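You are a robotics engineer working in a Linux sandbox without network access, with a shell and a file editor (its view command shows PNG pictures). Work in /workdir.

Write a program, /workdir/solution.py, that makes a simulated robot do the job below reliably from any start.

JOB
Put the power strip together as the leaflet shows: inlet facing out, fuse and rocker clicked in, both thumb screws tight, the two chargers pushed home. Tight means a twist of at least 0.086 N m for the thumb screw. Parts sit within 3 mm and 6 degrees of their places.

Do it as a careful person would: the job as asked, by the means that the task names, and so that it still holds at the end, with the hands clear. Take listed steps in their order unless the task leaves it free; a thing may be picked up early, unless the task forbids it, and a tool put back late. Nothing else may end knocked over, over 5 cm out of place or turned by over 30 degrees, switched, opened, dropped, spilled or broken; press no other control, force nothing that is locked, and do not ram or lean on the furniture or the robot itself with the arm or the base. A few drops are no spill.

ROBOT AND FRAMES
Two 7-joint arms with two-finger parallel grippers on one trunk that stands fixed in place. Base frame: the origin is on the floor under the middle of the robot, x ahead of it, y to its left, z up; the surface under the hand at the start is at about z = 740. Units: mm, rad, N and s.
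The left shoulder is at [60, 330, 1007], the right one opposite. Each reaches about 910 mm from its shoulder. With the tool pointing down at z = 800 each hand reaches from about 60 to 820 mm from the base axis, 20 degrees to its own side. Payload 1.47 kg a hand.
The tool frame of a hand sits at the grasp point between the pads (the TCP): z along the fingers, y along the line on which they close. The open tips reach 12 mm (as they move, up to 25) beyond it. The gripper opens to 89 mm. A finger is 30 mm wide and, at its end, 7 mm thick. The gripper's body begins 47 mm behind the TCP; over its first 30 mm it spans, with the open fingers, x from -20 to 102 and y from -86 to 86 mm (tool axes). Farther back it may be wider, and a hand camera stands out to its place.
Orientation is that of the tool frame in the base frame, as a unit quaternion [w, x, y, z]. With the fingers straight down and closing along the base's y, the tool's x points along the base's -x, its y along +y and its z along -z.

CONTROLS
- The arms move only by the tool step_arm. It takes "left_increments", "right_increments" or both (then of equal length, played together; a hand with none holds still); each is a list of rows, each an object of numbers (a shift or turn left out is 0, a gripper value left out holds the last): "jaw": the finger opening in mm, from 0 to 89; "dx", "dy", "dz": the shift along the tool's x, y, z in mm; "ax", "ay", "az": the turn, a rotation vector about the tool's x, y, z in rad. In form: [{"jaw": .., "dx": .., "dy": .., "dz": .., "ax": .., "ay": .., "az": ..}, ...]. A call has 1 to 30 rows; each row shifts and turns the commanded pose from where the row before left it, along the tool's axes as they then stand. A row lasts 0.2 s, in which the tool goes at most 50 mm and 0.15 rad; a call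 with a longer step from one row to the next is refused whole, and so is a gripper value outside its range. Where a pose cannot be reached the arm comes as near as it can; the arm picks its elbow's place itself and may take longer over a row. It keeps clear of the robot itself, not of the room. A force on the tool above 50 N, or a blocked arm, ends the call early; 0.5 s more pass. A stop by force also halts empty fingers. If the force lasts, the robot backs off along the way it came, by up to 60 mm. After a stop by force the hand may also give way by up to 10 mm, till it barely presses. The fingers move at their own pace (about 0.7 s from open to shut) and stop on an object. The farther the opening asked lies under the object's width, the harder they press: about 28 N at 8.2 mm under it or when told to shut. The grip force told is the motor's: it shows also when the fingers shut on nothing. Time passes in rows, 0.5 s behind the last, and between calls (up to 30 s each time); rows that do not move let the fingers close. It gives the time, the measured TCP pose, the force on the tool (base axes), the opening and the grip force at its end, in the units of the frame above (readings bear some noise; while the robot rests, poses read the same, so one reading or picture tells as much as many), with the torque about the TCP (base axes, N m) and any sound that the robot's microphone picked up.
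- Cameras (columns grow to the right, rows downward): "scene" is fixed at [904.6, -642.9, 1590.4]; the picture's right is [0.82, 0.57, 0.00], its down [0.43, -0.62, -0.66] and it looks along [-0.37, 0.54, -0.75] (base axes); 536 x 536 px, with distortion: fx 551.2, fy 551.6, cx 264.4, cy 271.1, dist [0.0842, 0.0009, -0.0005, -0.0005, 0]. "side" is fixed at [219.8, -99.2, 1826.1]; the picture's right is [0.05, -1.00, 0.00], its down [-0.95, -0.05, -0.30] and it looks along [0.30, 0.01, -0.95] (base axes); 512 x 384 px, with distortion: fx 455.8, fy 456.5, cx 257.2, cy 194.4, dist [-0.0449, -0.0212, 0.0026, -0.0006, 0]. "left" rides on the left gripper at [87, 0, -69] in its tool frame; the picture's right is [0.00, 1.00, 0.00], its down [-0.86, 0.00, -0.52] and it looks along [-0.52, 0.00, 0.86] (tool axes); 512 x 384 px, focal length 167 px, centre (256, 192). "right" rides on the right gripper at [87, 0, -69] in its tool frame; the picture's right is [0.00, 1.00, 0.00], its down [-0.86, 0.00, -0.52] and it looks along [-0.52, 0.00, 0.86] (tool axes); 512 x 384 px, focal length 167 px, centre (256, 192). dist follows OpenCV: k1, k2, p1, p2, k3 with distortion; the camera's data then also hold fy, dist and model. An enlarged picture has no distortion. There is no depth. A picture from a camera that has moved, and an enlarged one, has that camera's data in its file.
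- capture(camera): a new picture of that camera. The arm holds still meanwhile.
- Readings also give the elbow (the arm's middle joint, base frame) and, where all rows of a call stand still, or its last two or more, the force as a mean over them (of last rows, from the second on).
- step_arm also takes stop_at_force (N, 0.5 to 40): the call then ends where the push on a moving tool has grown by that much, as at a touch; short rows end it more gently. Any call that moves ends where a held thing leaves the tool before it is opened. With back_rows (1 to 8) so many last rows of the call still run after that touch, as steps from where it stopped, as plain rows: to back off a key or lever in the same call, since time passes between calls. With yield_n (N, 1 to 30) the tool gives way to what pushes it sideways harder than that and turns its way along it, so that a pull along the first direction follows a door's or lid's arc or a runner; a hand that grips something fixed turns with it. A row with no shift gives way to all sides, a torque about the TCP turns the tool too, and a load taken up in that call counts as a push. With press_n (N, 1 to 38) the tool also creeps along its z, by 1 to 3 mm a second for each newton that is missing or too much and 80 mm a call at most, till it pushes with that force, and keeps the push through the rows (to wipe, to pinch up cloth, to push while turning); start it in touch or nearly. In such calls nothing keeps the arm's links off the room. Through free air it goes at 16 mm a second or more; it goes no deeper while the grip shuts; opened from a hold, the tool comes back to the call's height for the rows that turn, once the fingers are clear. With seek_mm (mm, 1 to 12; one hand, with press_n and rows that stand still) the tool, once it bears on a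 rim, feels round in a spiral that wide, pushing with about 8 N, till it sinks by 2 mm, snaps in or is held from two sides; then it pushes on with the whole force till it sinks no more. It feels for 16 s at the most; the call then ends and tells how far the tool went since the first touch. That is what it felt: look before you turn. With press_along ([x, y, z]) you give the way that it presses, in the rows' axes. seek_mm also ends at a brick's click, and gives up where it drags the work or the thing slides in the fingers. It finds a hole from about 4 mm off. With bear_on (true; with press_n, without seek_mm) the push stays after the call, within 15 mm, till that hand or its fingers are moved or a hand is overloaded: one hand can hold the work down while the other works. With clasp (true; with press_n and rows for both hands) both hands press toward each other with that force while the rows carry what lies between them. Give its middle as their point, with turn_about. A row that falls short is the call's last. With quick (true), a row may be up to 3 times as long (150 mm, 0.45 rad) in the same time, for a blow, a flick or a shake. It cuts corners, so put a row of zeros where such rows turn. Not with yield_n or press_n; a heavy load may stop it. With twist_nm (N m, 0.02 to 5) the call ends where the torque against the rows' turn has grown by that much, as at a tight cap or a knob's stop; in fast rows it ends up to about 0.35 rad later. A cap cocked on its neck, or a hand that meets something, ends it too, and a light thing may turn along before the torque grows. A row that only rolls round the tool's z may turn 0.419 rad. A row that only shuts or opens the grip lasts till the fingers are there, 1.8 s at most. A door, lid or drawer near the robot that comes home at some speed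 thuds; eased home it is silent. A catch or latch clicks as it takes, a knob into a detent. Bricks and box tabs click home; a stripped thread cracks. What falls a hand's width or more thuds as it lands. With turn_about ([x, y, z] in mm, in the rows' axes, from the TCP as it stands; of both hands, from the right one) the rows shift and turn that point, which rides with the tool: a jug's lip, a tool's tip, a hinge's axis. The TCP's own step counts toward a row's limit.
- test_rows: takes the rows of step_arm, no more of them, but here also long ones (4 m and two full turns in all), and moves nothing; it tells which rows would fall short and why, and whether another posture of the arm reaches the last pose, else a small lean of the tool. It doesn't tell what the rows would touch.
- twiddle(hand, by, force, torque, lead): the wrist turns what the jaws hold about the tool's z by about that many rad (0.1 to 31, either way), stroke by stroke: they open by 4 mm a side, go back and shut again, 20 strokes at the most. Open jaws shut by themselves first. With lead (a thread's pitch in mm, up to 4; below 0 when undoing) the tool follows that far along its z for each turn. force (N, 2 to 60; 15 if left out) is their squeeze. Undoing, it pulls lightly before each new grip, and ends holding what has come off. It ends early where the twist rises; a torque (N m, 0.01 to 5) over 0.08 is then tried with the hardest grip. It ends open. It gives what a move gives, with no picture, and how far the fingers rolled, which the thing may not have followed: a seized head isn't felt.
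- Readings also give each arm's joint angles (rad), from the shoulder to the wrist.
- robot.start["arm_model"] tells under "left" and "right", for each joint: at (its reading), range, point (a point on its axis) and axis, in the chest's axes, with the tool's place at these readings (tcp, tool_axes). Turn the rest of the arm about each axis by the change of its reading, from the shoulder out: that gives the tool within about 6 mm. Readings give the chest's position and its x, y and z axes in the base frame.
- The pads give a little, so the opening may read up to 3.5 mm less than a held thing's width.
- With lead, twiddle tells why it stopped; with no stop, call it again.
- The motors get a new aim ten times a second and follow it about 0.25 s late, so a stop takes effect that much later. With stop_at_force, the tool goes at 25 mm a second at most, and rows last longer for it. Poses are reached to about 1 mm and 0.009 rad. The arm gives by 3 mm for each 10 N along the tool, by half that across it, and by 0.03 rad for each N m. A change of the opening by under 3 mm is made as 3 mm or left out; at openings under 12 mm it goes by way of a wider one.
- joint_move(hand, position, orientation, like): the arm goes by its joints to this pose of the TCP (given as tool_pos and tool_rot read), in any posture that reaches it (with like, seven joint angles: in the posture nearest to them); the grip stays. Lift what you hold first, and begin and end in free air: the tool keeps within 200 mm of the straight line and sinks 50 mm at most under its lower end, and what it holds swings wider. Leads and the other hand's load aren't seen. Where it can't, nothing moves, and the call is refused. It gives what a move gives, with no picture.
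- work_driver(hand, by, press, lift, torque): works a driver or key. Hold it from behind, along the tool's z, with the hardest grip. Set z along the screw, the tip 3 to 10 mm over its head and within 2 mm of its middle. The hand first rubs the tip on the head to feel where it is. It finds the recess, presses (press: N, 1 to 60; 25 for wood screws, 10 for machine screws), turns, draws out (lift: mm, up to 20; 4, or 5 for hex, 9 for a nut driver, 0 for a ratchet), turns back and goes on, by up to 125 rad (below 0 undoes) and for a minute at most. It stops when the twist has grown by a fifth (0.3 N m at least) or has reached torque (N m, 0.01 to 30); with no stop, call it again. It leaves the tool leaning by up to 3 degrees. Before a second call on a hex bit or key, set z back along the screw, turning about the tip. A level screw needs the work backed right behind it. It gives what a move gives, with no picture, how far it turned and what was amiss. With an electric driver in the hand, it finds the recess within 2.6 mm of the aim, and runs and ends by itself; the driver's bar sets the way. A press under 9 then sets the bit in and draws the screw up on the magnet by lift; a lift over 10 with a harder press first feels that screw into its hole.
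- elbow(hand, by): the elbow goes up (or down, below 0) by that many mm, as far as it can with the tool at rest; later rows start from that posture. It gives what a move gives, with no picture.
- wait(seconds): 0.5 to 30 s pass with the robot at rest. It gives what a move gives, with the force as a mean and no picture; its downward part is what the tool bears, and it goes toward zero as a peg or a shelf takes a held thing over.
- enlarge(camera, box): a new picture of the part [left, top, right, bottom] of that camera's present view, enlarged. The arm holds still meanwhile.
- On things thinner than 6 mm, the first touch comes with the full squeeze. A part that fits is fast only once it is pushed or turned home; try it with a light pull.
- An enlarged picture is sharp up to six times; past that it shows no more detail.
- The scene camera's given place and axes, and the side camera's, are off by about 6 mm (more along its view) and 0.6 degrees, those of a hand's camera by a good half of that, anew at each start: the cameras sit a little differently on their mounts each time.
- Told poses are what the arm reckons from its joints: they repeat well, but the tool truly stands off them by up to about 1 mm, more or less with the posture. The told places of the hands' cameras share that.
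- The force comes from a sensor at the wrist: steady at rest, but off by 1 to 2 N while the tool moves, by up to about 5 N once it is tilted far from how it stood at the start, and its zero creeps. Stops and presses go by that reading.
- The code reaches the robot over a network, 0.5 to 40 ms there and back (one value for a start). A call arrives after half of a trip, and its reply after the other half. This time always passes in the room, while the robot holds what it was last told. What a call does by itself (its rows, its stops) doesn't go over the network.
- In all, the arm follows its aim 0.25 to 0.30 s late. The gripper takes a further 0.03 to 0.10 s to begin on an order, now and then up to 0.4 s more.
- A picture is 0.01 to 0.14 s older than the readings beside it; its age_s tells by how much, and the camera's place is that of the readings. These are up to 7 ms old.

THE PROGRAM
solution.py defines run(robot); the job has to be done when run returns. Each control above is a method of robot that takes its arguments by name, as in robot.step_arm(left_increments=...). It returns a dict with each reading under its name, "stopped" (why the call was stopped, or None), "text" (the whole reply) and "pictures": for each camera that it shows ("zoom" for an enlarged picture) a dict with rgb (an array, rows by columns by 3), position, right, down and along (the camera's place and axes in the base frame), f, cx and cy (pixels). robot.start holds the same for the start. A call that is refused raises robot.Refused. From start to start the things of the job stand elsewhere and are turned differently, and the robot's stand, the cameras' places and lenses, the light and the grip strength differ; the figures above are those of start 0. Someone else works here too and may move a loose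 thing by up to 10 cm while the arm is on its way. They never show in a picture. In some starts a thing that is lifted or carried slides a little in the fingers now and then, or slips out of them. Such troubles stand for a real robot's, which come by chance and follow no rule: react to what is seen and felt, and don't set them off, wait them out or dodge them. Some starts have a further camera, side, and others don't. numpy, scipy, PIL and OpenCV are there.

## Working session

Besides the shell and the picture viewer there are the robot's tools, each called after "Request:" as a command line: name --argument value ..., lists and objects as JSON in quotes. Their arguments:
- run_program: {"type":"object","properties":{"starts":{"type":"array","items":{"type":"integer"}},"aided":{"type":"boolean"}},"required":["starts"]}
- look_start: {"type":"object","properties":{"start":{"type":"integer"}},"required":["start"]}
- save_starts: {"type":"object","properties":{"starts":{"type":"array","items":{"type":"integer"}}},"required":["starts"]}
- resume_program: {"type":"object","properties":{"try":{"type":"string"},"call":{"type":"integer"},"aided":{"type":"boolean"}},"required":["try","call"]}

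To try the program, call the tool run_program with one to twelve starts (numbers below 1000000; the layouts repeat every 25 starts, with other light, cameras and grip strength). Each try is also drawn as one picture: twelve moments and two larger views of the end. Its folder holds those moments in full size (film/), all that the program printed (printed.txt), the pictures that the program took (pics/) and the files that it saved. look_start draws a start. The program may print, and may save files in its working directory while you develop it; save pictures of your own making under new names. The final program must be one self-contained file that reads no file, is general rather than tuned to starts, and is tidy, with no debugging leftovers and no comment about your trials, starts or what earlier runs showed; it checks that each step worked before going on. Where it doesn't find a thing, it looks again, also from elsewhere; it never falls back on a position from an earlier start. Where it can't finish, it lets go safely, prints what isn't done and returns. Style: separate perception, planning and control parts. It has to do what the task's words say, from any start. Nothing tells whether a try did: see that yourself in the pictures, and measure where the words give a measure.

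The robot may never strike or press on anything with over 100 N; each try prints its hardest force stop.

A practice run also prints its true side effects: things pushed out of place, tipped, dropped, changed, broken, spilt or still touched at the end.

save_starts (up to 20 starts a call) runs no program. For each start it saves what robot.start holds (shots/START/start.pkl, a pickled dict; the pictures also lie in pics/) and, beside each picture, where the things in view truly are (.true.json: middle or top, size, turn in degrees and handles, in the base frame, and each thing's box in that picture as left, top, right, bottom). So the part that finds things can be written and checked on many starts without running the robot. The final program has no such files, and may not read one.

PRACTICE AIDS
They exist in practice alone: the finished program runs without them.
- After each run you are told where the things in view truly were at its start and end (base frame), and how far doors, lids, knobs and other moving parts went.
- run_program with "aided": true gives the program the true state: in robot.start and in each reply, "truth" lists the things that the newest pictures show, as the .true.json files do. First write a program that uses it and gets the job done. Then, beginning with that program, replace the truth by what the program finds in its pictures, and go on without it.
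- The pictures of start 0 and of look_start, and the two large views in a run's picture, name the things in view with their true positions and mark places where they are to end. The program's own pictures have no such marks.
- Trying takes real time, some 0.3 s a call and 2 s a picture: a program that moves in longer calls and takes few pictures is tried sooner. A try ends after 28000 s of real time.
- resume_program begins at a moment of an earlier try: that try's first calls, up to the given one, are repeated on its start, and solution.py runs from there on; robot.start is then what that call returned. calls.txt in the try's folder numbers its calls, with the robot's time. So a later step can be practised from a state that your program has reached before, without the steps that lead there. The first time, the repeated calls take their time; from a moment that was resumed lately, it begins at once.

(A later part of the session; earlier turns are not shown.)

```bash
cd /workdir && cat src/90_job.py dev/hook.py dev/off.py dev/sm.sh dev/ed.py exp/res.py
```

```text
PUSHES = (8, 14, 19, 24, 29, 34, 38, 38)
SCREW_PITCH, SCREW_TORQUE = 0.7, 0.12
FUSE_PLAY = 0.3
MOST_TROUBLES = 10


class Assembler(Handler):
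    """Fills the seats in their order, and checks each before it goes on."""

    def inspect(self, thing, seat, good):
        """Measures how a part lies in its seat, from other sides too before it is taken not to be good."""
        misfit = inspect_seat(self.scene, self.arm.camera, thing, seat)
        for yaw in (0, 90 * DEG):
            if not (misfit and good(misfit)) and self.look_at(thing.position, 230, yaw):
                misfit = inspect_seat(self.scene, self.arm.camera, thing, seat)
        if misfit and good(misfit):
            return misfit
        if not (misfit and misfit.entered(seat)):
            self.scene.forget(thing)
        raise Trouble(f"the {seat.kind.name} doesn't sit as it should")

    def reach_over(self, thing, seat, height, opening, most_lean, **options):
        """Hovers over a seat. Gives the tool's pose, in the seat's axes, that has the fingertips so high over it."""
        home = expected_pose(self.scene, seat)
        plan = plan_touch(Room(self.scene, [thing]), self.arm.hand, shifted(home, height * Z), opening, most_lean,
                          **options)
        if not plan:
            raise Trouble(f"no hand reaches the {seat.kind.name} from above")
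        hand, tool, joints = plan
        self.use(hand)
        self.hover_over(tool, joints)
        return inverse(home) @ tool

    def centre(self, thing, seat):
        """The fuse has little play between its end stops: pinches its ends till it lies midway between them."""
        error, bias = self.inspect(thing, seat, lambda misfit: misfit.entered(seat)).across, 0.0
        for _ in range(4):
            if abs(error) < FUSE_PLAY and not (thing.pressings and not bias):
                break
            on_seat, arm = self.reach_over(thing, seat, 2.8, 32, 0, yaws=2), self.arm
            arm.set_jaw(39)
            arm.feel(self.locate(seat, 18) @ on_seat, 2 * GENTLE)
            for dither in (0.3, 0, 0.5, 0.2, 0.7, 0.1, 0.6, 0.4):
                home = self.locate(seat, 18)
                across = np.cross(Z, home[:3, 0])
                tool = shifted(home @ on_seat, bias * across)
                missing = (tool - arm.camera.last_tool)[:3, 3] @ across
                if abs(missing) < 0.6 * FUSE_PLAY:
                    break
                arm.move(shifted(tool, 0.5 * missing * across + dither * Z))
            arm.set_jaw(30)
            arm.set_jaw(38)
            self.leave()
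            error = self.inspect(thing, seat, lambda misfit: misfit.entered(seat)).across
            bias -= 0.6 * error

    def press_home(self, thing, seat):
        """Pushes on a part with shut fingers, harder and harder, till it clicks."""
        top = (seat.kind.shape.points @ seat.pose[2, :3]).max()
        on_seat, arm = self.reach_over(thing, seat, top, 0, 30 * DEG), self.arm
        tool = self.locate(seat) @ on_seat
        arm.set_jaw(0)
        arm.move_warily(shifted(tool, (seat.standoff + 7) * Z))
        arm.feel(shifted(tool, -5 * Z))
        for force in PUSHES:
            if not arm.heard_click:
                arm.press(force)
        thing.pressings += 1
        self.leave()

    def tighten(self, thing, seat):
        """Turns a screw down by its head till it is tight. One that binds before it is down is backed off first."""
        on_seat, arm, tight = self.reach_over(thing, seat, 3, 18, 0), self.arm, False
        for _ in range(8):
            misfit = inspect_seat(self.scene, arm.camera, thing, seat)
            if tight and not (misfit and misfit.high > 2):
                return self.leave()
            if tight:
                arm.twiddle(-7, -SCREW_PITCH, 2 * SCREW_TORQUE)
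            elif misfit and misfit.entered(seat):
                arm.set_jaw(min(arm.opening, 34))
                arm.move_warily(shifted(expected_pose(self.scene, seat) @ on_seat, max(misfit.high, 0) * Z))
            else:
                break
            tight = arm.twiddle(16, SCREW_PITCH, SCREW_TORQUE)
        raise Trouble("the thumb screw doesn't come tight")

    def clicked(self):
        return any(arm.heard_click for arm in self.arms.values())

    def supply(self, seat):
        """Gives the part that has entered a seat, after bringing one there if none has."""
        if seat.kind in self.scene.missing() and (seat.kind in self.scene.last_places or not self.scene.spare(seat.kind)):
            self.find(seat.kind)
        things, home = self.scene.spare(seat.kind), expected_pose(self.scene, seat)
        for thing in things:
            misfit = misfit_of(thing, home)
            if misfit.home() or (seat.finish and misfit.entered(seat) and thing.pressings < 3):
                return thing
        strays = [thing for thing in self.scene.things if thing.loose and self.scene.on_strip(thing)]
        for stray in strays:
            if stray not in things:
                self.bring([stray])
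        for arm in self.arms.values():
            arm.heard_click = False
        thing = self.bring([thing for thing in things if thing in strays] or things, seat)
        thing.pressings = 0
        return thing

    def fill(self, seat):
        thing = self.supply(seat)
        if seat.finish:
            self.inspect(thing, seat, lambda misfit: misfit.entered(seat))
        if seat.finish == "screw":
            self.tighten(thing, seat)
        elif seat.finish and not self.clicked():
            if seat.finish == "clip":
                self.centre(thing, seat)
            self.press_home(thing, seat)
            if not self.clicked() and thing.pressings < 3:
                raise Trouble(f"the {seat.kind.name} didn't click")
        self.inspect(thing, seat, Misfit.home)
        thing.seat = seat

    def open_seats(self):
        return [seat for seat in SEATS if all(thing.seat is not seat for thing in self.scene.things)]

    def assemble(self):
        self.prepare()
        self.survey()
        self.find(BASE)
        troubles = dict.fromkeys(SEATS, 0)
        while seats := self.open_seats():
            try:
                self.intent = None
                self.fill(seats[0])
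            except Trouble as trouble:
                print(f"{seats[0].kind.name}: {trouble}")
                if self.intent is not None:
                    self.scene.setbacks.append(self.intent)
                self.free_hand()
                troubles[seats[0]] += 1
                if troubles[seats[0]] == MOST_TROUBLES:
                    raise


def run(robot):
    assembler = Assembler(robot)
    try:
        assembler.assemble()
    except Trouble as trouble:
        print(f"Giving up: {trouble}")
    finally:
        assembler.free_hand()
        with suppress(Trouble):
            assembler.park()
        left = ", ".join(seat.kind.name for seat in assembler.open_seats())
        print(f"Not done: {left}" if left else "The power strip is assembled.")

# ---------------------------------------------------------------- dev hooks (never in the final file)
import pickle, time, base64, zlib, traceback, sys
np.set_printoptions(precision=2, suppress=True, linewidth=200)
_LOG = open('log.txt', 'w'); _N = dict(call=0, pic=0, fit=0); _FITS = []
def log(*a): print(*a, file=_LOG, flush=True)
_print = print
def print(*a, **k):
    _print(*a, **k) if k.get('file') else _print('>>', *a, file=_LOG, flush=True)
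class Spy:
    def __init__(s, r): s.r = r; s.start = r.start; s.Refused = r.Refused; s.last = r.start
    def __getattr__(s, name):
        f = getattr(s.r, name)
        def g(**k):
            try: r = f(**k)
            except s.Refused as e: log('  REFUSED', name, e); raise
            _N['call'] += 1
            if name == 'enlarge':
                _N['pic'] += 1; r['pictures']['zoom']['n'] = _N['call']; s.truth = r.get('truth'); return r
            h = k.get('hand') or ('left' if 'left_increments' in k else 'right'); s.last = r
            rows = k.get(h + '_increments', []); opt = {a: (np.round(b, 2).tolist()) for a, b in k.items() if 'increments' not in a and a not in ('hand', 'position', 'orientation', 'like')}
            extra = [l for l in r['text'].split('\n') if l and not l.startswith(('left_', 'right_', 'time_s', 'chest')) and 'joints allow' not in l]
            extra = [l.split('; the commanded')[0].replace('the force on the tool changed by as much as was asked', 'force') for l in extra]
            log(f"  #{_N['call']} t{r['time_s']:.1f} {name[:4]} {h[0]} n{len(rows)} j{rows[0].get('jaw','') if rows else ''}", opt or '', np.array(r[h + '_tool_pos']), 'F', np.array(r[h + '_contact_force']), 'w', r[h + '_grip_width'], r[h + '_finger_force'],
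                ('dq %.2f' % np.abs(np.array(k['like']) - r[h + '_joint angles']).max()) if 'like' in k else '', *extra)
            return r
        return g
_pf = Camera.picture_from
def _picture_from(s, raw):
    p = _pf(s, raw); p.n = raw.get('n'); p.hand = s.arm.hand; return p
Camera.picture_from = _picture_from
KINDS = {k.name: k for k in [*COUNTS, LEAFLET]}; _SH = {id(k.shape): k.name for k in KINDS.values()}
def _overlay(p, shape, T, lab):
    im = p.rgb[:, :, ::-1].copy(); P, uv, n, _ = p.outline(shape, T, 900)
    for u, nn in zip(uv, n): cv2.circle(im, tuple(np.round(u * 8).astype(int)), 7, (0, 255, 0) if p.edge_support(u[None], nn[None], 1.6) > .5 else (0, 0, 255), -1, cv2.LINE_AA, 3)
    cv2.putText(im, lab, (3, 16), 0, .55, (0, 255, 255), 1, cv2.LINE_AA); return im
def _note(who, p, shape, start, e, more=''):
    d = offset(e.pose, start); name = _SH.get(id(shape), '?')
    if 'held' in who: d = np.kron(np.eye(2), p.tool[:3, :3]).T @ d
    log(f'  fit#{p.n} {who} {name} e{e.edges:.2f} c{e.colour:.2f} seen{e.seen:.2f} d', d[:3], d[3:] / DEG, 'at', e.pose[:3, 3], more)
    cv2.imwrite(f'f{p.n:04d}_{who}.jpg', _overlay(p, shape, e.pose, f'{p.n} {who} {e.edges:.2f} {e.colour:.2f}'), [1, 92])
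    _FITS.append(dict(n=p.n, who=who, kind=name, start=start, pose=e.pose, tool=p.tool, cam=p.pose, balance=p.balance, hand=p.hand, edges=e.edges, colour=e.colour, opening=_W.arm.opening,
                      obstacles=[(_SH.get(id(a), 'hand'), b, c) for a, b, c in p.obstacles]))
_bf = best_fit; _pl = plainest
def best_fit(p, shape, poses, *a, **k):
    e = _bf(p, shape, poses, *a, **k); who = sys._getframe(1).f_code.co_name; e.src = (p, shape, poses[0])
    if who == 'locate_seat': _note('locate', p, shape, poses[0], e)
    return e
def plainest(m, *es):
    e = _pl(m, *es); who = sys._getframe(1).f_code.co_name
    if who != 'refit': _note(who.replace('measure_', '').replace('_seat', ''), *es[0].src, e, '/'.join(f'{a.edges:.2f}' for a in es))
    return e
_rf = Scene.refit
def _refit(s, p, kind, pose, r):
    e = _rf(s, p, kind, pose, r)
    if sys._getframe(2).f_code.co_name != 'scan': _note('follow', p, kind.shape, pose, e)
    return e
Scene.refit = _refit
_pt = plan_transfer
def plan_transfer(room, thing, *a, **k):
    t = time.time(); p = _pt(room, thing, *a, **k); ln = lambda T: round(np.arccos(np.clip(-T[2, 2], -1, 1)) / DEG)
    log(f' plan {thing.kind.name}', thing.position, f'{time.time()-t:.1f}s', p and (p.hand, 'w', float(p.grip.width), 'lean', ln(p.source.part @ p.grip.tool), ln(p.target.part @ p.grip.tool), 'cost', round(float(p.cost), 2), p.final, inverse(p.grip.tool)[:3, 3]))
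    return p
def save_state(w, tag):
    st = dict(things=[(t.kind.name, t.pose, t.score, t.seat and SEATS.index(t.seat)) for t in w.scene.things], scene={k: v for k, v in vars(w.scene).items() if k not in ('things', 'last_places')}, tag=tag, hand=w.arm.hand, call=_N['call'],
              arms={h: (a.aim, {k: v for k, v in vars(a.camera).items() if k not in ('robot', 'arm')}) for h, a in w.arms.items()})
    pickle.dump(st, open(f'state_{tag}.pkl', 'wb')); log(f'== state {tag} call {_N["call"]} cpu {time.process_time():.0f}')
def load_state(w, blob):
    st = pickle.loads(zlib.decompress(base64.b64decode(blob))); vars(w.scene).update(st['scene']); w.arm = w.arms[st['hand']]; _N['call'] = st['call']
    w.scene.things = [Thing(KINDS[n], p, s, None if d is None else SEATS[d]) for n, p, s, d in st['things']]
    global FIRST; FIRST = st.get('tag')
    for h, (aim, cam) in st['arms'].items(): w.arms[h].aim = aim; vars(w.arms[h].camera).update(cam)
_wi = Assembler.__init__
def _init(s, r):
    global _W
    _W = s; _wi(s, r)
Assembler.__init__ = _init
_do = Assembler.fill
def _do2(s, seat):
    i = [a is seat for a in SEATS].index(True); k = _N[i] = _N.get(i, -1) + 1; save_state(s, f'{i}' + 'abcdefghijklmnopqrstuvwxyz'[k % 26] * (k > 0)); log('STEP', i, seat.kind.name)
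    if i == 0 and not k:
        for h, a in s.arms.items(): log('mount', h, offset(a.camera.in_tool, CAMERA_IN_TOOL) / [1, 1, 1, DEG, DEG, DEG], np.sqrt(np.diag(a.camera.doubt)) / [1, 1, 1, DEG, DEG, DEG])
        log('table', s.scene.table_low, s.scene.table_high, [(t.kind.name[:6], *t.position.round().astype(int).tolist(), round(float(t.score), 2)) for t in s.scene.things])
    return _do(s, seat)
Assembler.fill = _do2
_ho = Handler.height_over
def _ho2(s, part):
    h = _ho(s, part)
    if sys._getframe(1).f_code.co_name == 'insert' and _N.get('h') != h: log('  high', round(h, 2))
    _N['h'] = h; return h
Handler.height_over = _ho2
_is = inspect_seat
def inspect_seat(*a):
    m = _is(*a); log('  misfit', m and np.array([m.along, m.across, m.high, m.angle / DEG])); return m
_id = Scene.identify
def _id2(s, cam, pic, kind, blob):
    e = _id(s, cam, pic, kind, blob); log(f'  ident#{_N["call"]} {kind.name} e{e.edges:.2f} c{e.colour:.2f} seen{e.seen:.2f} s{e.score:.2f}', e.pose[:3, 3].round(), e.pose[2, :3]); return e
Scene.identify = _id2
_fg = Scene.forget
def _fg2(s, t): log('  FORGET', t.kind.name, t.position.round(), sys._getframe(2).f_code.co_name); _fg(s, t)
Scene.forget = _fg2
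_run = run
def main(robot): _run(robot)
def run(robot):
    try: main(Spy(robot))
    except Exception: log(traceback.format_exc()); _print(traceback.format_exc()[-300:])
    pickle.dump(_FITS, open('fits.pkl', 'wb')); save_state(_W, 'end')
# offline helpers: loads src/*, fake robot over the survey mosaics
import glob,pickle,time,sys,os
for _f in sorted(glob.glob('/workdir/src/*.py')): exec(compile(open(_f).read(),_f,'exec'))
exec(open('/workdir/dev/data.py').read())
from types import SimpleNamespace as NS
np.set_printoptions(precision=2,suppress=True,linewidth=200);cv2.setNumThreads(1)
def mosaic(fs):
    r=[rawpic(f) for f in fs];d=dict(r[0]);im=np.zeros((1518,2024,3),'u1')
    for t in r:
        x,y=round(d['cx']-t['cx']),round(d['cy']-t['cy']);im[y:y+384,x:x+512]=t['rgb']
    d['rgb']=im;return d
def tool_of(raw): return frame(Rotation.from_matrix(np.array([raw["right"], raw["down"], raw["along"]]).T).as_matrix(),raw['position'])@inverse(CAMERA_IN_TOOL)
class Fake:
    def __init__(s,start):
        s.z=zooms(f'006_start{start}');s.cams={h:Camera(s,NS(hand=h,opening=88.8,pose=None)) for h in HANDS};s.n=0
    def calibrate(s):
        out=[]
        for h,i,w in(('right',68,33),('left',103,102)):
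            c=s.cams[h];raw=rawpic(s.z[w]);c.arm.pose=tool_of(raw);c.learn_colours(c.picture_from(raw))
            raw=rawpic(s.z[i]);c.arm.pose=tool_of(raw);out.append(c.learn_place(c.picture_from(raw)))
        return out
    def at(s,k):
        i=17*k+(k>3);s.m=mosaic(s.z[i:i+16]);c=s.cams['right' if k<4 else 'left'];c.arm.pose=tool_of(s.m);return c
    def enlarge(s,camera,box):
        s.n+=1;m=s.m;z=512/(box[2]-box[0]);d=dict(m,f=m['f']*z/6,cx=(256-box[0])*z,cy=(192-box[1])*z);k=6/z
        im=cv2.GaussianBlur(m['rgb'],(0,0),.35*k) if k>1.5 else m['rgb']
        d['rgb']=cv2.warpAffine(im,np.array([[k,0,m['cx']-.5-k*(d['cx']-.5)],[0,k,m['cy']-.5-k*(d['cy']-.5)]]),(512,384),flags=cv2.INTER_LINEAR|cv2.WARP_INVERSE_MAP,borderValue=(128,64,128))
        return {'pictures':{'zoom':d}}
def overlay(p,items,sc=1):
    im=cv2.resize(p.rgb[:,:,::-1],None,fx=sc,fy=sc,interpolation=cv2.INTER_CUBIC if sc>1 else cv2.INTER_AREA)
    for sh,T,*lab in items:
        P,uv,n,_=p.outline(sh,T,900)
        for u,nn in zip(uv,n): cv2.circle(im,tuple(np.round(((u+.5)*sc-.5)*8).astype(int)),6,(0,255,0) if p.edge_support(u[None],nn[None],1.6)>.5 else (0,0,255),-1,cv2.LINE_AA,3)
        if lab and len(uv): cv2.putText(im,lab[0],tuple(np.int32(np.clip(uv.min(0)*sc,12,999))),0,.45,(0,255,255),1,cv2.LINE_AA)
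    return im
def tile(ims,cols,name='/workdir/v/a.png'):
    ims=list(ims)
    while len(ims)%cols: ims.append(np.zeros_like(ims[0]))
    cv2.imwrite(name,np.vstack([np.hstack(ims[i:i+cols]) for i in range(0,len(ims),cols)]))
KIND_OF={'copper earth bar':BAR,'brass contact rail':RAIL,'mains inlet':INLET,'switch block':SWITCH,'socket cup':CUP,'strip cover':COVER,'cartridge fuse':FUSE,'red rocker':ROCKER,'thumb screw':SCREW,'green charger':GREEN_CHARGER,'yellow charger':YELLOW_CHARGER}
KINDS={k.name:k for k in [*COUNTS,LEAFLET]}
def fits_of(run):
    R=glob.glob(f'/workdir/runs/{run}*')[0];F=pickle.load(open(R+'/fits.pkl','rb'));js=[(f,json.load(open(f[:-4]+'.json'))) for f in sorted(glob.glob(R+'/pics/*_zoom.png'))]
    ns=[int(l.split()[0]) for l in open(R+'/calls.txt') if 'enlarge' in l][-len(js):];file=dict(zip(ns,[f for f,_ in js]))
    shift=ns[-1]-max(f['n'] for f in F) if not all(f['n'] in file for f in F) else 0
    for f in F: f['file']=file.get(f['n']+shift)
    return F
def pic_of(f):
    p=Picture(rawpic(f['file']),f['tool'],inverse(f['tool'])@f['cam'],f['balance']);o=round(f.get('opening',89))
    p.obstacles=[(hand_shape(o,o,False) if n=='hand' else KINDS[n].shape,T,g) for n,T,g in f.get('obstacles',[('hand',f['tool']@FINGER_AXES,.6)])];return p
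def scene_of(path):
    st=pickle.load(open(glob.glob('/workdir/runs/'+path)[0],'rb'));sc=Scene();vars(sc).update(st['scene']);sc.things=[Thing(KINDS[n],p,s,None if d is None else SEATS[d]) for n,p,s,d in st['things']];return sc
def plan_view(sc,name='/workdir/v/a.png',extra=()):
    im=np.full((760,1300,3),60,'u1');px=lambda P:np.int32(np.c_[620-P[:,1],960-P[:,0]])
    col=dict(wood=(90,150,190),white=(230,230,230),copper=(40,90,220),yellow=(0,210,230),blue=(255,90,0),black=(0,0,0),grey=(150,140,140),red=(0,0,255),green=(0,200,0))
    for t in sorted(sc.things,key=lambda t:t.loose):
        for u in px(t.points): cv2.circle(im,tuple(map(int,u)),1,col[t.kind.colour],-1)
    for P in extra:
        for u in px(P): cv2.circle(im,tuple(map(int,u)),1,(255,0,255),-1)
    a,b=px(np.array([sc.table_low,sc.table_high]));cv2.rectangle(im,tuple(map(int,a)),tuple(map(int,b)),(0,255,0),1)
    if name: cv2.imwrite(name,im)
    return im
#!/bin/bash
# short summary of the logs of a run number
for d in /workdir/runs/$1*; do echo "## $(basename $d) $(grep '== state end' $d/log.txt)"; grep -n "^>>\|Error" $d/log.txt | cut -c1-${2:-130}; done
def sub(p,a,b):
    p='/workdir/src/'+p if '/' not in p else p;s=open(p).read();assert s.count(a)==1,(p,s.count(a),a);open(p,'w').write(s.replace(a,b))
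def between(p,a,b,new):
    p='/workdir/src/'+p if '/' not in p else p;s=open(p).read();i=s.index(a);j=s.index(b,i+1) if b else len(s);open(p,'w').write(s[:i]+new+s[j:])
Assembler.prepare=lambda s: load_state(s,STATE)
Assembler.survey=lambda s: None
```

```bash
cd /workdir && dev/sm.sh 016; sed -n 255,345p runs/016_start1300/log.txt | cut -c1-190
```

```text
## 016_start1300 == state end call 527 cpu 200
185:>> fuse: the hand met something on its way down
199:>> fuse: the hand met something on its way down
306:>> inlet: the inlet isn't where it was
391:>> inlet: the inlet doesn't sit as it should
480:>> inlet: the inlet doesn't sit as it should
504:>> inlet: the inlet isn't where it was
526:>> inlet: no free way was found for the arm
535:>> inlet: a move fell short: out of reach
550:>> inlet: the fingers shut to 27.4 mm, not on the inlet
559:>> inlet: the inlet isn't where it was
582:>> inlet: the inlet isn't where it was
604:>> inlet: the inlet isn't where it was
606:>> Giving up: the inlet isn't where it was
610:>> Not done: inlet, socket cup, socket cup, socket cup, socket cup, cover, rocker, thumb screw, thumb screw, green charger, ye
## 016_start1303 == state end call 980 cpu 209
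416:>> socket cup: no free way was found for the arm
449:>> socket cup: no free way was found for the arm
533:>> cover: the cover doesn't go into its seat
587:>> cover: the cover doesn't go into its seat
643:>> cover: the cover doesn't go into its seat
734:>> rocker: the rocker doesn't sit as it should
749:>> rocker: the fingers shut to 0.0 mm, not on the rocker
804:>> thumb screw: no free way was found for the arm
888:>> thumb screw: no free way was found for the arm
924:>> thumb screw: no free way was found for the arm
984:>> thumb screw: the hand met something on its way down
1005:>> thumb screw: the hand met something on its way down
1054:>> green charger: no free way was found for the arm
1175:>> The power strip is assembled.
## 016_start1307 == state end call 956 cpu 243
377:>> socket cup: no free way was found for the arm
497:>> socket cup: the socket cup isn't where it was
573:>> cover: the cover doesn't sit as it should
620:>> cover: no free way was found for the arm
629:>> cover: no free way was found for the arm
635:>> cover: a move fell short: out of reach
701:>> cover: the cover doesn't go into its seat
721:>> cover: no free way was found for the arm
730:>> cover: no free way was found for the arm
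872:>> thumb screw: no free way was found for the arm
1086:>> yellow charger: no free way was found for the arm
1145:>> The power strip is assembled.
## 016_start1316 == state end call 738 cpu 179
183:>> earth bar: no free way was found for the arm
746:>> thumb screw: the hand met something on its way down
867:>> The power strip is assembled.
  fit#241 inspect fuse e0.81 c0.96 seen1.00 d [-0.01  0.34  5.64] [-0.01  1.53 -0.57] at [584.69  25.02 771.46] 0.26/0.81
  misfit [-0.34 -0.01  5.64  1.63]
  #242 t327.9 join r n0 j  [584.9  24.5 842.9] F [-0.3  0.3  0. ] w 88.8 0.1 dq 0.01
  fit#243 locate base e0.79 c0.86 seen0.48 d [-0.02  0.17  0.07] [0.02 0.   0.  ] at [584.99 -79.13 747.07] 
  #244 t330.3 step r n5 j0.0  [585.   24.5 843.6] F [0.1 0.3 0.1] w 0.0 22.8 
  #245 t332.4 step r n8 j {'stop_at_force': 5} [584.5  24.8 804.2] F [0.1 0.4 0.3] w 0.0 22.5 
  #246 t334.7 step r n14 j {'stop_at_force': 3.5} [584.7  25.1 797.8] F [-0.1  0.   0.4] w 0.0 22.2  stopped in row 9 (right hand): force
  #247 t335.9 step r n3 j {'press_n': 8, 'press_along': [-0.0, -0.0, 1.0]} [585.4  25.5 797.2] F [-2.2 -0.8  7.7] w 0.0 22.0 
  #248 t337.0 step r n3 j {'press_n': 14, 'press_along': [-0.0, -0.0, 1.0]} [585.5  26.2 796. ] F [-3.1 -1.4 12.2] w 0.0 22.3 
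  #249 t338.2 step r n3 j {'press_n': 19, 'press_along': [-0.01, -0.0, 1.0]} [585.6  26.3 795.9] F [-5.4 -2.5 17.7] w 0.0 22.2 
  #250 t339.4 step r n3 j {'press_n': 24, 'press_along': [-0.01, -0.01, 1.0]} [585.9  26.6 793.4] F [-6.1 -3.1 23.1] w 0.0 22.1  heard: snap
  #251 t340.9 step r n5 j  [583.2  23.3 821.7] F [0.2 0.4 0.3] w 0.0 22.6 
  #252 t343.1 step r n5 j89.0  [583.4  24.1 822. ] F [-0.1  0.1  0.3] w 88.8 0.1 
  fit#253 locate base e0.84 c0.87 seen0.20 d [-0.27 -0.81 -0.  ] [ 0.05  0.01 -0.06] at [584.72 -79.95 747.  ] 
  fit#254 inspect fuse e0.64 c0.81 seen0.90 d [ 0.53 -0.84  0.06] [-0.    0.   -0.08] at [585.05  23.19 765.64] 0.64/0.65
  misfit [0.85 0.53 0.06 0.08]
== state 4 call 254 cpu 122
STEP 4 switch block
 plan switch block [437.18 102.78 759.  ] 2.0s ('left', 'w', 22.0, 'lean', 0, 0, 'cost', 1.15, True, array([-0.  ,  0.  , 25.64]))
  #255 t347.3 join r n0 j  [ 528.5 -319.9  992.6] F [-0.3  0.3  0.4] w 88.8 0.0 dq 0.05
  #256 t348.8 join r n0 j  [ 289.2 -470.  1019.7] F [ 0.   0.6 -0.1] w 88.8 0.1 dq 0.02
  #257 t353.8 join l n0 j  [437.  103.1 834.5] F [-0.1 -0.2  0.2] w 88.8 0.1 dq 0.05
  fit#258 follow yellow charger e0.65 c0.88 seen1.00 d [ 1.72 -1.01  0.41] [-0.    0.01 -0.55] at [468.83  39.95 758.17] 
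  fit#259 follow switch block e0.91 c0.95 seen1.00 d [ 1.13 -0.74  0.33] [-0.04 -0.12  0.08] at [438.31 102.04 759.33] 
  #260 t356.1 step l n4 j36.0  [437.  103.2 834.5] F [ 0.  -0.2  0.3] w 35.5 0.0 
  #261 t356.9 step l n1 j  [437.7 101.9 834.4] F [0.  0.  0.3] w 35.5 0.1 
  #262 t359.4 step l n10 j {'stop_at_force': 5} [438.  102.8 784.7] F [ 0.2 -0.2  0.3] w 35.5 0.0 
  #263 t361.0 step l n3 j0.0  [438.  102.7 784.8] F [0.4 0.  0.5] w 21.8 27.9 
  #264 t362.3 step l n4 j  [438.2 102.4 814.6] F [ 0.5  0.1 -0.1] w 21.8 27.4 
  fit#265 held switch block e0.91 c0.95 seen0.64 d [-1.07 -0.01  0.28] [-0.08  0.18  0.11] at [438.92 101.42 788.38] 0.91/0.92
  #266 t363.5 join l n0 j  [439.  102.4 854.8] F [ 0.3 -0.2  0.2] w 21.8 27.7 dq 0.06
  #267 t366.8 join l n0 j  [585.2  -4.3 838.9] F [0.1 0.  0.3] w 21.8 28.4 dq 0.02
  fit#268 held switch block e0.90 c0.72 seen0.64 d [-0.08  0.1   0.07] [-0.08 -0.03 -0.42] at [583.87  -4.21 812.93] 0.90/0.89
  fit#269 locate base e0.75 c0.67 seen0.56 d [0.59 0.06 0.35] [ 0.04 -0.    0.07] at [585.31 -79.89 747.35] 
  #270 t368.6 step l n4 j {'stop_at_force': 5} [585.5  -4.2 818.4] F [0.3 0.2 0. ] w 21.8 28.1 
  fit#271 held switch block e0.90 c0.74 seen0.64 d [ 0.05 -0.   -0.02] [ 0.06 -0.05 -0.1 ] at [584.54  -3.84 792.52] 0.90/0.91
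  #272 t373.5 step l n20 j {'stop_at_force': 3.5} [586.6  -3.7 798. ] F [ 0.  -0.1  0.7] w 21.8 28.1  stopped in row 20 (left hand): force
  high -0.37
  #273 t374.7 step l n2 j26.8  [586.6  -3.7 798. ] F [ 0.1 -0.1  0.4] w 26.6 0.1 
  #274 t376.2 step l n5 j  [586.6  -3.5 842.2] F [ 0.   0.1 -0.3] w 26.6 0.0 
  #275 t378.0 step l n4 j89.0  [586.   -3.6 842.8] F [0.1 0.2 0.2] w 88.4 0.0 
  fit#276 locate base e0.78 c0.61 seen0.59 d [ 0.48 -0.03  0.27] [ 0.01 -0.   -0.1 ] at [585.79 -79.91 747.27] 
  fit#277 inspect switch block e0.90 c0.87 seen0.86 d [-0.01  0.4   0.  ] [ 0.03 -0.09  0.14] at [585.67  -3.52 772.28] 0.90/0.92
  misfit [-0.4  -0.01  0.    0.17]
== state 5 call 277 cpu 125
STEP 5 inlet
 plan inlet [462.3  -20.23 752.49] 1.2s ('left', 'w', 26.0, 'lean', 0, 0, 'cost', 1.41, True, array([-0.  ,  0.  , 27.82]))
  #278 t383.8 join l n0 j  [462.5 -20.2 830.5] F [0.1 0.2 0.1] w 88.4 0.1 dq 0.04
  fit#279 follow yellow charger e0.64 c0.86 seen1.00 d [0.01 0.63 0.16] [-0.    0.01  0.74] at [468.84  40.58 758.33] 
  fit#280 follow inlet e0.00 c0.00 seen1.00 d [-11.89 -11.01  -0.01] [ 0.06  0.02 -3.3 ] at [450.41 -31.24 752.49] 
  FORGET inlet [462. -20. 752.] look_again
>> inlet: the inlet isn't where it was
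  #281 t385.8 step l n5 j  [461.9 -19.7 875.1] F [0.  0.6 0.1] w 88.4 0.1 
== state 5b call 281 cpu 127
STEP 5 inlet
  #282 t390.5 join l n0 j  [388.2 -19.8 986.7] F [0.1 0.1 0.2] w 88.4 0.1 dq 0.03
  fit#289 follow yellow charger e0.69 c0.88 seen1.00 d [ 0.02  0.02 -0.26] [-0.08 -1.    0.01] at [467.84  40.4  757.72] 
  ident#289 yellow charger e0.69 c0.88 seen1.00 s0.63 [468.  40. 758.] [ 0.98 -0.   -0.17]
  fit#290 follow inlet e0.84 c0.76 seen1.00 d [ -2.15   0.25 -14.23] [ 0.29 -3.05 -0.03] at [411.32 -27.97 752.92] 
  ident#290 inlet e0.84 c0.76 seen1.00 s0.69 [411. -28. 753.] [-0.  1. -0.]
  ident#293 thumb screw e0.24 c0.71 seen0.90 s0.19 [599.  64. 762.] [1.  0.  0.1]
  ident#294 thumb screw e0.27 c0.56 seen0.83 s0.18 [ 568. -109.  758.] [ 1.   -0.   -0.01]
  ident#295 thumb screw e0.27 c0.53 seen0.83 s0.17 [ 568. -126.  758.] [1.   0.   0.01]
  ident#296 thumb screw e0.23 c0.70 seen0.91 s0.17 [ 603. -222.  760.] [ 1.   -0.   -0.04]
  ident#297 thumb screw e0.28 c0.39 seen0.96 s0.15 [563. -79. 765.] [ 0.99  0.   -0.11]
 plan inlet [411.32 -27.97 752.92] 1.5s ('left', 'w', 24.0, 'lean', 45, 45, 'cost', 5.21, False, array([-0. ,  0. , 27.2]))
  #298 t401.5 join l n0 j  [416.9  -9.5 822.2] F [0.6 0.1 1.3] w 88.4 0.0 dq 0.01
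  fit#299 follow inlet e0.66 c0.86 seen1.00 d [ 0.09 -0.03 -0.22] [ 0.16  0.02 -0.29] at [411.41 -28.   752.69] 
  #300 t403.5 step l n4 j38.0  [416.9  -9.3 821.9] F [0.5 0.7 1.4] w 37.7 0.1 
  #301 t404.3 step l n1 j  [417.9  -9.7 821.8] F [0.7 0.1 1.4] w 37.7 0.1 
  #302 t406.9 step l n10 j {'stop_at_force': 5} [417.1 -10.2 773.7] F [0.5 0.1 1. ] w 37.7 0.0 
  #303 t409.9 step l n12 j {'stop_at_force': 3} [416.8 -10.1 767.9] F [0.5 0.4 1.5] w 37.7 0.0  stopped in row 12 (left hand): force
  #304 t410.7 step l n1 j  [416.9 -10.1 769. ] F [0.4 0.7 1.2] w 37.7 0.0 
  #305 t412.0 step l n3 j0.0  [416.8 -10.1 769. ] F [0.5 0.6 1.3] w 24.1 27.9 
  #306 t413.6 step l n5 j  [417.1 -10.4 801.6] F [0.3 0.4 0.9] w 24.1 28.2 
  fit#307 held inlet e0.53 c0.72 seen0.73 d [-2.63 -0.23  1.02] [-0.19  8.63 -0.08] at [410.22 -31.24 783.73] 0.00/0.53
  #308 t419.1 join l n0 j  [446.2 133.4 847.2] F [0.  0.  0.7] w 24.1 28.3 dq 0.01
  #309 t419.9 join l n0 j  [446.2 132.2 806.4] F [0.3 0.4 1. ] w 24.1 28.0 dq 0.01
  fit#310 held inlet e0.56 c0.96 seen0.73 d [ 0.06  0.38 -0.07] [ 0.1   0.   -0.02] at [438.83 119.87 782.12] 0.56/0.56
  #311 t421.7 step l n5 j {'stop_at_force': 5} [446.3 132.7 783.6] F [0.5 0.1 1. ] w 24.1 28.1 
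  #312 t424.2 step l n9 j {'stop_at_force': 3.5} [446.4 133.  775.7] F [0.3 0.2 1.3] w 24.1 28.0  stopped in row 9 (left hand): force
  #313 t425.4 step l n2 j34.1  [446.4 133.  775.7] F [0.1 0.  0.8] w 34.0 0.1 
  #314 t427.0 step l n5 j  [446.1 132.4 821.1] F [0.2 0.2 0.7] w 34.0 0.1 
  #315 t428.9 step l n4 j89.0  [446.2 132.3 820.9] F [0.4 0.2 1. ] w 88.8 0.2 
 plan inlet [439.   120.37 752.5 ] 0.2s ('left', 'w', 26.0, 'lean', 0, 0, 'cost', 1.46, True, array([-0.  ,  0.  , 27.82]))
  #316 t430.1 join l n0 j  [446.3 132.6 861.7] F [0.2 0.3 1.2] w 88.8 0.1 dq 0.01
  #317 t433.7 join l n0 j  [424.7 135.6 800.5] F [-0.2  0.   0.5] w 88.8 0.1 dq 0.04
  #318 t437.3 join l n0 j  [438.7 120.5 830.4] F [-0.1 -0.2  0.1] w 88.8 0.0 dq 0.02
  fit#319 follow inlet e0.59 c0.84 seen1.00 d [ 3.69 -0.25 -1.97] [ 0.   -0.02 -0.45] at [442.69 120.12 750.53] 
  #320 t439.1 step l n3 j40.0  [438.7 120.5 830.4] F [0.  0.3 0. ] w 40.0 0.0 
  #321 t439.8 step l n1 j  [442.3 120.6 830.2] F [-0.2 -0.1  0.1] w 40.0 0.1 
```

```bash
cd /workdir && grep -n "inlet" runs/016_start1300/log.txt | grep "fit#\|ident" | cut -c1-150 | head -50; cat mont.py; grep -i "inlet" summ.txt | head -3
```

```text
25:  fit#39 follow inlet e0.93 c0.65 seen1.00 d [-0.05 -0.26 -0.36] [ 0.26  0.   -0.01] at [463.63 -21.7  752.53] 
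26:  ident#39 inlet e0.93 c0.65 seen1.00 s0.69 [464. -22. 753.] [ 0. -0.  1.]
180:  fit#178 follow inlet e0.07 c0.00 seen1.00 d [-0.1   7.7   0.01] [ 0.06  0.03 -2.21] at [462.2  -12.53 752.51] 
194:  fit#188 follow inlet e0.00 c0.00 seen1.00 d [-10.44 -11.14   0.02] [ 0.06  0.02 -3.03] at [451.86 -31.37 752.51] 
206:  fit#196 follow inlet e0.05 c0.00 seen1.00 d [ 0.93 -6.16 -0.01] [0.06 0.03 5.  ] at [463.23 -26.39 752.49] 
304:  fit#280 follow inlet e0.00 c0.00 seen1.00 d [-11.89 -11.01  -0.01] [ 0.06  0.02 -3.3 ] at [450.41 -31.24 752.49] 
313:  fit#290 follow inlet e0.84 c0.76 seen1.00 d [ -2.15   0.25 -14.23] [ 0.29 -3.05 -0.03] at [411.32 -27.97 752.92] 
314:  ident#290 inlet e0.84 c0.76 seen1.00 s0.69 [411. -28. 753.] [-0.  1. -0.]
322:  fit#299 follow inlet e0.66 c0.86 seen1.00 d [ 0.09 -0.03 -0.22] [ 0.16  0.02 -0.29] at [411.41 -28.   752.69] 
330:  fit#307 held inlet e0.53 c0.72 seen0.73 d [-2.63 -0.23  1.02] [-0.19  8.63 -0.08] at [410.22 -31.24 783.73] 0.00/0.53
333:  fit#310 held inlet e0.56 c0.96 seen0.73 d [ 0.06  0.38 -0.07] [ 0.1   0.   -0.02] at [438.83 119.87 782.12] 0.56/0.56
343:  fit#319 follow inlet e0.59 c0.84 seen1.00 d [ 3.69 -0.25 -1.97] [ 0.   -0.02 -0.45] at [442.69 120.12 750.53] 
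349:  fit#325 held inlet e0.53 c0.98 seen0.68 d [ 2.83 -0.56 -3.42] [-0.03  1.63  0.1 ] at [439.42 121.27 784.58] 0.43/0.53
352:  fit#328 held inlet e0.57 c0.66 seen0.68 d [ 0.02  0.02 -0.02] [ 0.07  0.06 -0.07] at [585.84  65.04 826.27] 0.57/0.57
355:  fit#331 held inlet e0.52 c0.67 seen0.68 d [-0.03  1.24  0.09] [ 0.05  0.1  -0.06] at [587.46  64.81 806.38] 0.52/0.52
358:  fit#334 held inlet e0.53 c0.69 seen0.68 d [-0.02 -1.22  0.04] [0.08 0.05 0.01] at [584.7   64.02 806.52] 0.53/0.52
364:  fit#338 held inlet e0.57 c0.65 seen0.70 d [ 0.48 -0.07  1.46] [-0.21 -1.35  0.09] at [586.65  67.21 825.2 ] 0.43/0.57
367:  fit#341 held inlet e0.54 c0.67 seen0.70 d [-0.06  1.29  0.08] [ 0.01  0.03 -0.01] at [587.65  66.3  806.74] 0.54/0.52
370:  fit#344 held inlet e0.52 c0.70 seen0.70 d [-0.07 -1.29  0.06] [ 0.01 -0.02  0.06] at [585.62  66.63 807.  ] 0.52/0.55
380:  fit#352 inspect inlet e0.64 c0.76 seen0.88 d [ 0.12 -2.59 -2.06] [-2.27  0.42 -1.1 ] at [585.69  61.57 763.56] 0.43/0.64
384:  fit#355 inspect inlet e0.62 c1.00 seen1.00 d [ 1.17 -0.53  3.69] [-2.14  0.13 -0.89] at [586.79  63.89 769.5 ] 0.54/0.62
388:  fit#358 inspect inlet e0.55 c0.99 seen1.00 d [ 1.48 -1.17  4.45] [-4.8   0.61 -0.89] at [587.57  63.23 770.04] 0.45/0.55
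396:  ident#366 inlet e0.10 c0.11 seen1.00 s0.03 [ 390. -276.  752.] [0.02 0.08 1.  ]
397:  fit#367 follow inlet e0.59 c0.20 seen0.79 d [-0.03  0.14  0.16] [ 0.03 -0.02  0.05] at [ 601.59 -213.94  761.64] 
398:  ident#367 inlet e0.59 c0.20 seen0.79 s0.24 [ 602. -214.  762.] [-0.99 -0.   -0.1 ]
399:  fit#368 follow inlet e0.86 c1.00 seen1.00 d [-0.44 -0.13  9.06] [1.94 0.2  0.22] at [585.64  63.97 765.01] 
400:  ident#368 inlet e0.86 c1.00 seen1.00 s0.86 [586.  64. 765.] [ 1.  0. -0.]
412:  fit#375 follow inlet e0.59 c0.87 seen0.82 d [0.18 5.78 0.1 ] [-0.07 -0.03 -0.56] at [585.83  69.76 765.11] 
418:  fit#381 held inlet e0.46 c0.81 seen0.81 d [-0.94 -0.09 -0.16] [ 0.07  0.2  -0.07] at [586.17  69.92 826.62] 0.46/0.47
420:  fit#383 held inlet e0.43 c0.78 seen0.80 d [-0.11 -0.1   0.25] [ 0.04 -0.07 -0.39] at [538.45 420.94 781.95] 0.43/0.44
429:  fit#391 follow inlet e0.67 c0.90 seen1.00 d [-0.78  1.14 -4.98] [ 0.03 -0.11 -0.22] at [537.64 421.88 747.52] 
435:  fit#397 held inlet e0.49 c0.88 seen0.67 d [-0.68 -0.36  0.1 ] [-0.34  0.18 -0.03] at [537.33 422.57 777.6 ] 0.49/0.55
437:  fit#399 held inlet e0.52 c0.90 seen0.66 d [ 4.59 -0.17 -6.58] [ 0.31 -1.68 -0.02] at [586.61  61.08 833.33] 0.41/0.52
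439:  fit#401 held inlet e0.53 c0.93 seen0.65 d [-0.66 -0.04  0.33] [0.21 6.09 0.24] at [438.42 119.56 781.79] 0.43/0.53
441:  fit#403 held inlet e0.51 c0.92 seen0.65 d [ 0.06 -0.01 -0.06] [0.08 0.03 0.11] at [439.32 119.3  782.43] 0.51/0.51
449:  fit#410 follow inlet e0.48 c0.90 seen1.00 d [-2.84 -0.36 -1.06] [-0.05 -0.01 -0.41] at [436.29 118.8  751.44] 
455:  fit#416 held inlet e0.50 c0.90 seen0.68 d [-2.12 -0.15  5.06] [-1.17  8.24 -0.23] at [434.66 118.95 777.01] 0.35/0.50
457:  fit#418 held inlet e0.53 c0.88 seen0.68 d [-0.01  0.01  0.  ] [ 0.03 -0.04 -0.05] at [586.4   64.43 826.64] 0.53/0.54
460:  fit#421 held inlet e0.51 c0.93 seen0.68 d [-0.02 -0.03  0.02] [-0.11 -0.02 -0.08] at [585.7   65.42 807.19] 0.51/0.52
469:  fit#428 inspect inlet e0.51 c0.87 seen0.97 d [-0.34  1.62  2.56] [-0.29  2.2   1.15] at [585.38  67.59 768.35] 0.37/0.51
473:  fit#431 inspect inlet e0.50 c0.88 seen1.00 d [-1.31 -1.49  6.09] [ 0.5   1.01 -0.98] at [584.3   64.02 771.61] 0.40/0.50
477:  fit#434 inspect inlet e0.57 c0.88 seen1.00 d [-1.29 -1.36  8.15] [ 0.98  1.17 -0.78] at [584.8   64.06 773.6 ] 0.40/0.57
485:  ident#442 inlet e0.10 c0.83 seen1.00 s0.09 [ 390. -292.  751.] [-0.02 -0.06  1.  ]
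486:  fit#443 follow inlet e0.60 c0.22 seen0.92 d [-0.14  2.27  2.69] [1.79 2.28 1.91] at [ 595.52 -209.92  764.85] 
487:  ident#443 inlet e0.60 c0.22 seen0.92 s0.25 [ 596. -210.  765.] [-1.  0. -0.]
488:  fit#444 follow inlet e0.94 c0.88 seen1.00 d [-0.35 -0.51 -0.53] [-2.62  1.78 -0.02] at [585.53  63.92 764.97] 
489:  ident#444 inlet e0.94 c0.88 seen1.00 s0.85 [586.  64. 765.] [1. 0. 0.]
502:  fit#451 follow inlet e0.34 c1.00 seen0.86 d [0.21 0.4  0.67] [-0.01  0.02 -0.52] at [585.74  64.32 765.64] 
509:  ident#459 inlet e0.10 c0.84 seen1.00 s0.09 [ 389. -279.  751.] [-0.03  0.08  1.  ]
510:  fit#460 follow inlet e0.88 c0.97 seen1.00 d [ -1.56  -0.45 -12.37] [-0.28  0.12 -0.15] at [586.15  63.11 767.41] 
import sys,cv2,numpy as np
# mont.py out cols scale files...
out,cols,sc=sys.argv[1],int(sys.argv[2]),float(sys.argv[3])
ims=[cv2.imread(f) for f in sys.argv[4:]]
h=max(i.shape[0] for i in ims);w=max(i.shape[1] for i in ims)
L=[]
for f,i in zip(sys.argv[4:],ims):
    c=np.zeros((h,w,3),np.uint8);c[:i.shape[0],:i.shape[1]]=i
    c=cv2.resize(c,None,fx=sc,fy=sc,interpolation=cv2.INTER_CUBIC if sc>1 else cv2.INTER_AREA)
    cv2.putText(c,f.split('/')[-1][:-4],(3,12),0,0.4,(0,255,255),1)
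    L.append(c)
while len(L)%cols:L.append(np.zeros_like(L[0]))
cv2.imwrite(out,np.vstack([np.hstack(L[i:i+cols]) for i in range(0,len(L),cols)]))
   mains inlet [462, -21, 752] [24, 26, 25] -15 0 [740, 765]
   mains inlet [558, 79, 752] [24, 26, 25] 98 0 [740, 765]
   mains inlet [566, 45, 752] [24, 26, 25] -97 0 [740, 765]
```

```bash
cd /workdir && cd runs/016_start1300 && python3 ../../mont.py ../../v/a.png 4 0.75 f0290_*.jpg f0299_*.jpg f0307_*.jpg f0310_*.jpg f0319_*.jpg f032[4-9]_*.jpg f033*_held.jpg f033*_inspect.jpg f034*inspect.jpg; ls | grep -v "^f0\|state" 
```

```text
calls.txt
film
film.png
fits.pkl
log.txt
pics
printed.txt
solution.py[ WARN:0@0.047] global loadsave.cpp:275 findDecoder imread_('f033*_inspect.jpg'): can't open/read file: check file path/integrity
[ WARN:0@0.047] global loadsave.cpp:275 findDecoder imread_('f034*inspect.jpg'): can't open/read file: check file path/integrity
Traceback (most recent call last):
  File "/workdir/runs/016_start1300/../../mont.py", line 5, in <module>
    h=max(i.shape[0] for i in ims);w=max(i.shape[1] for i in ims)
  File "/workdir/runs/016_start1300/../../mont.py", line 5, in <genexpr>
    h=max(i.shape[0] for i in ims);w=max(i.shape[1] for i in ims)
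          ^^^^^^^
AttributeError: 'NoneType' object has no attribute 'shape'
```

View /workdir/v/a.png

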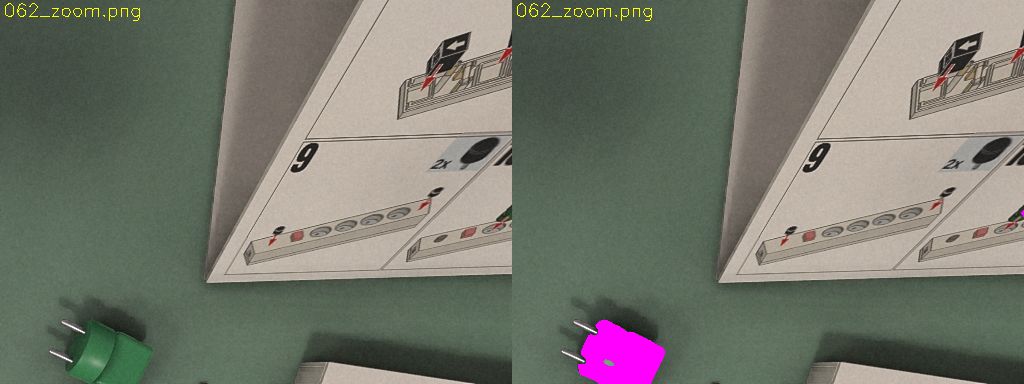

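```bash
cd /workdir/runs/016_start1300 && python3 ../../mont.py ../../v/a.png 4 0.75 f0039_*.jpg f0290_*.jpg f0299_*.jpg f0307_*.jpg f0319_*.jpg f0355_*.jpg f0368_*.jpg f0444_*.jpg
```

```text
(no output)
```

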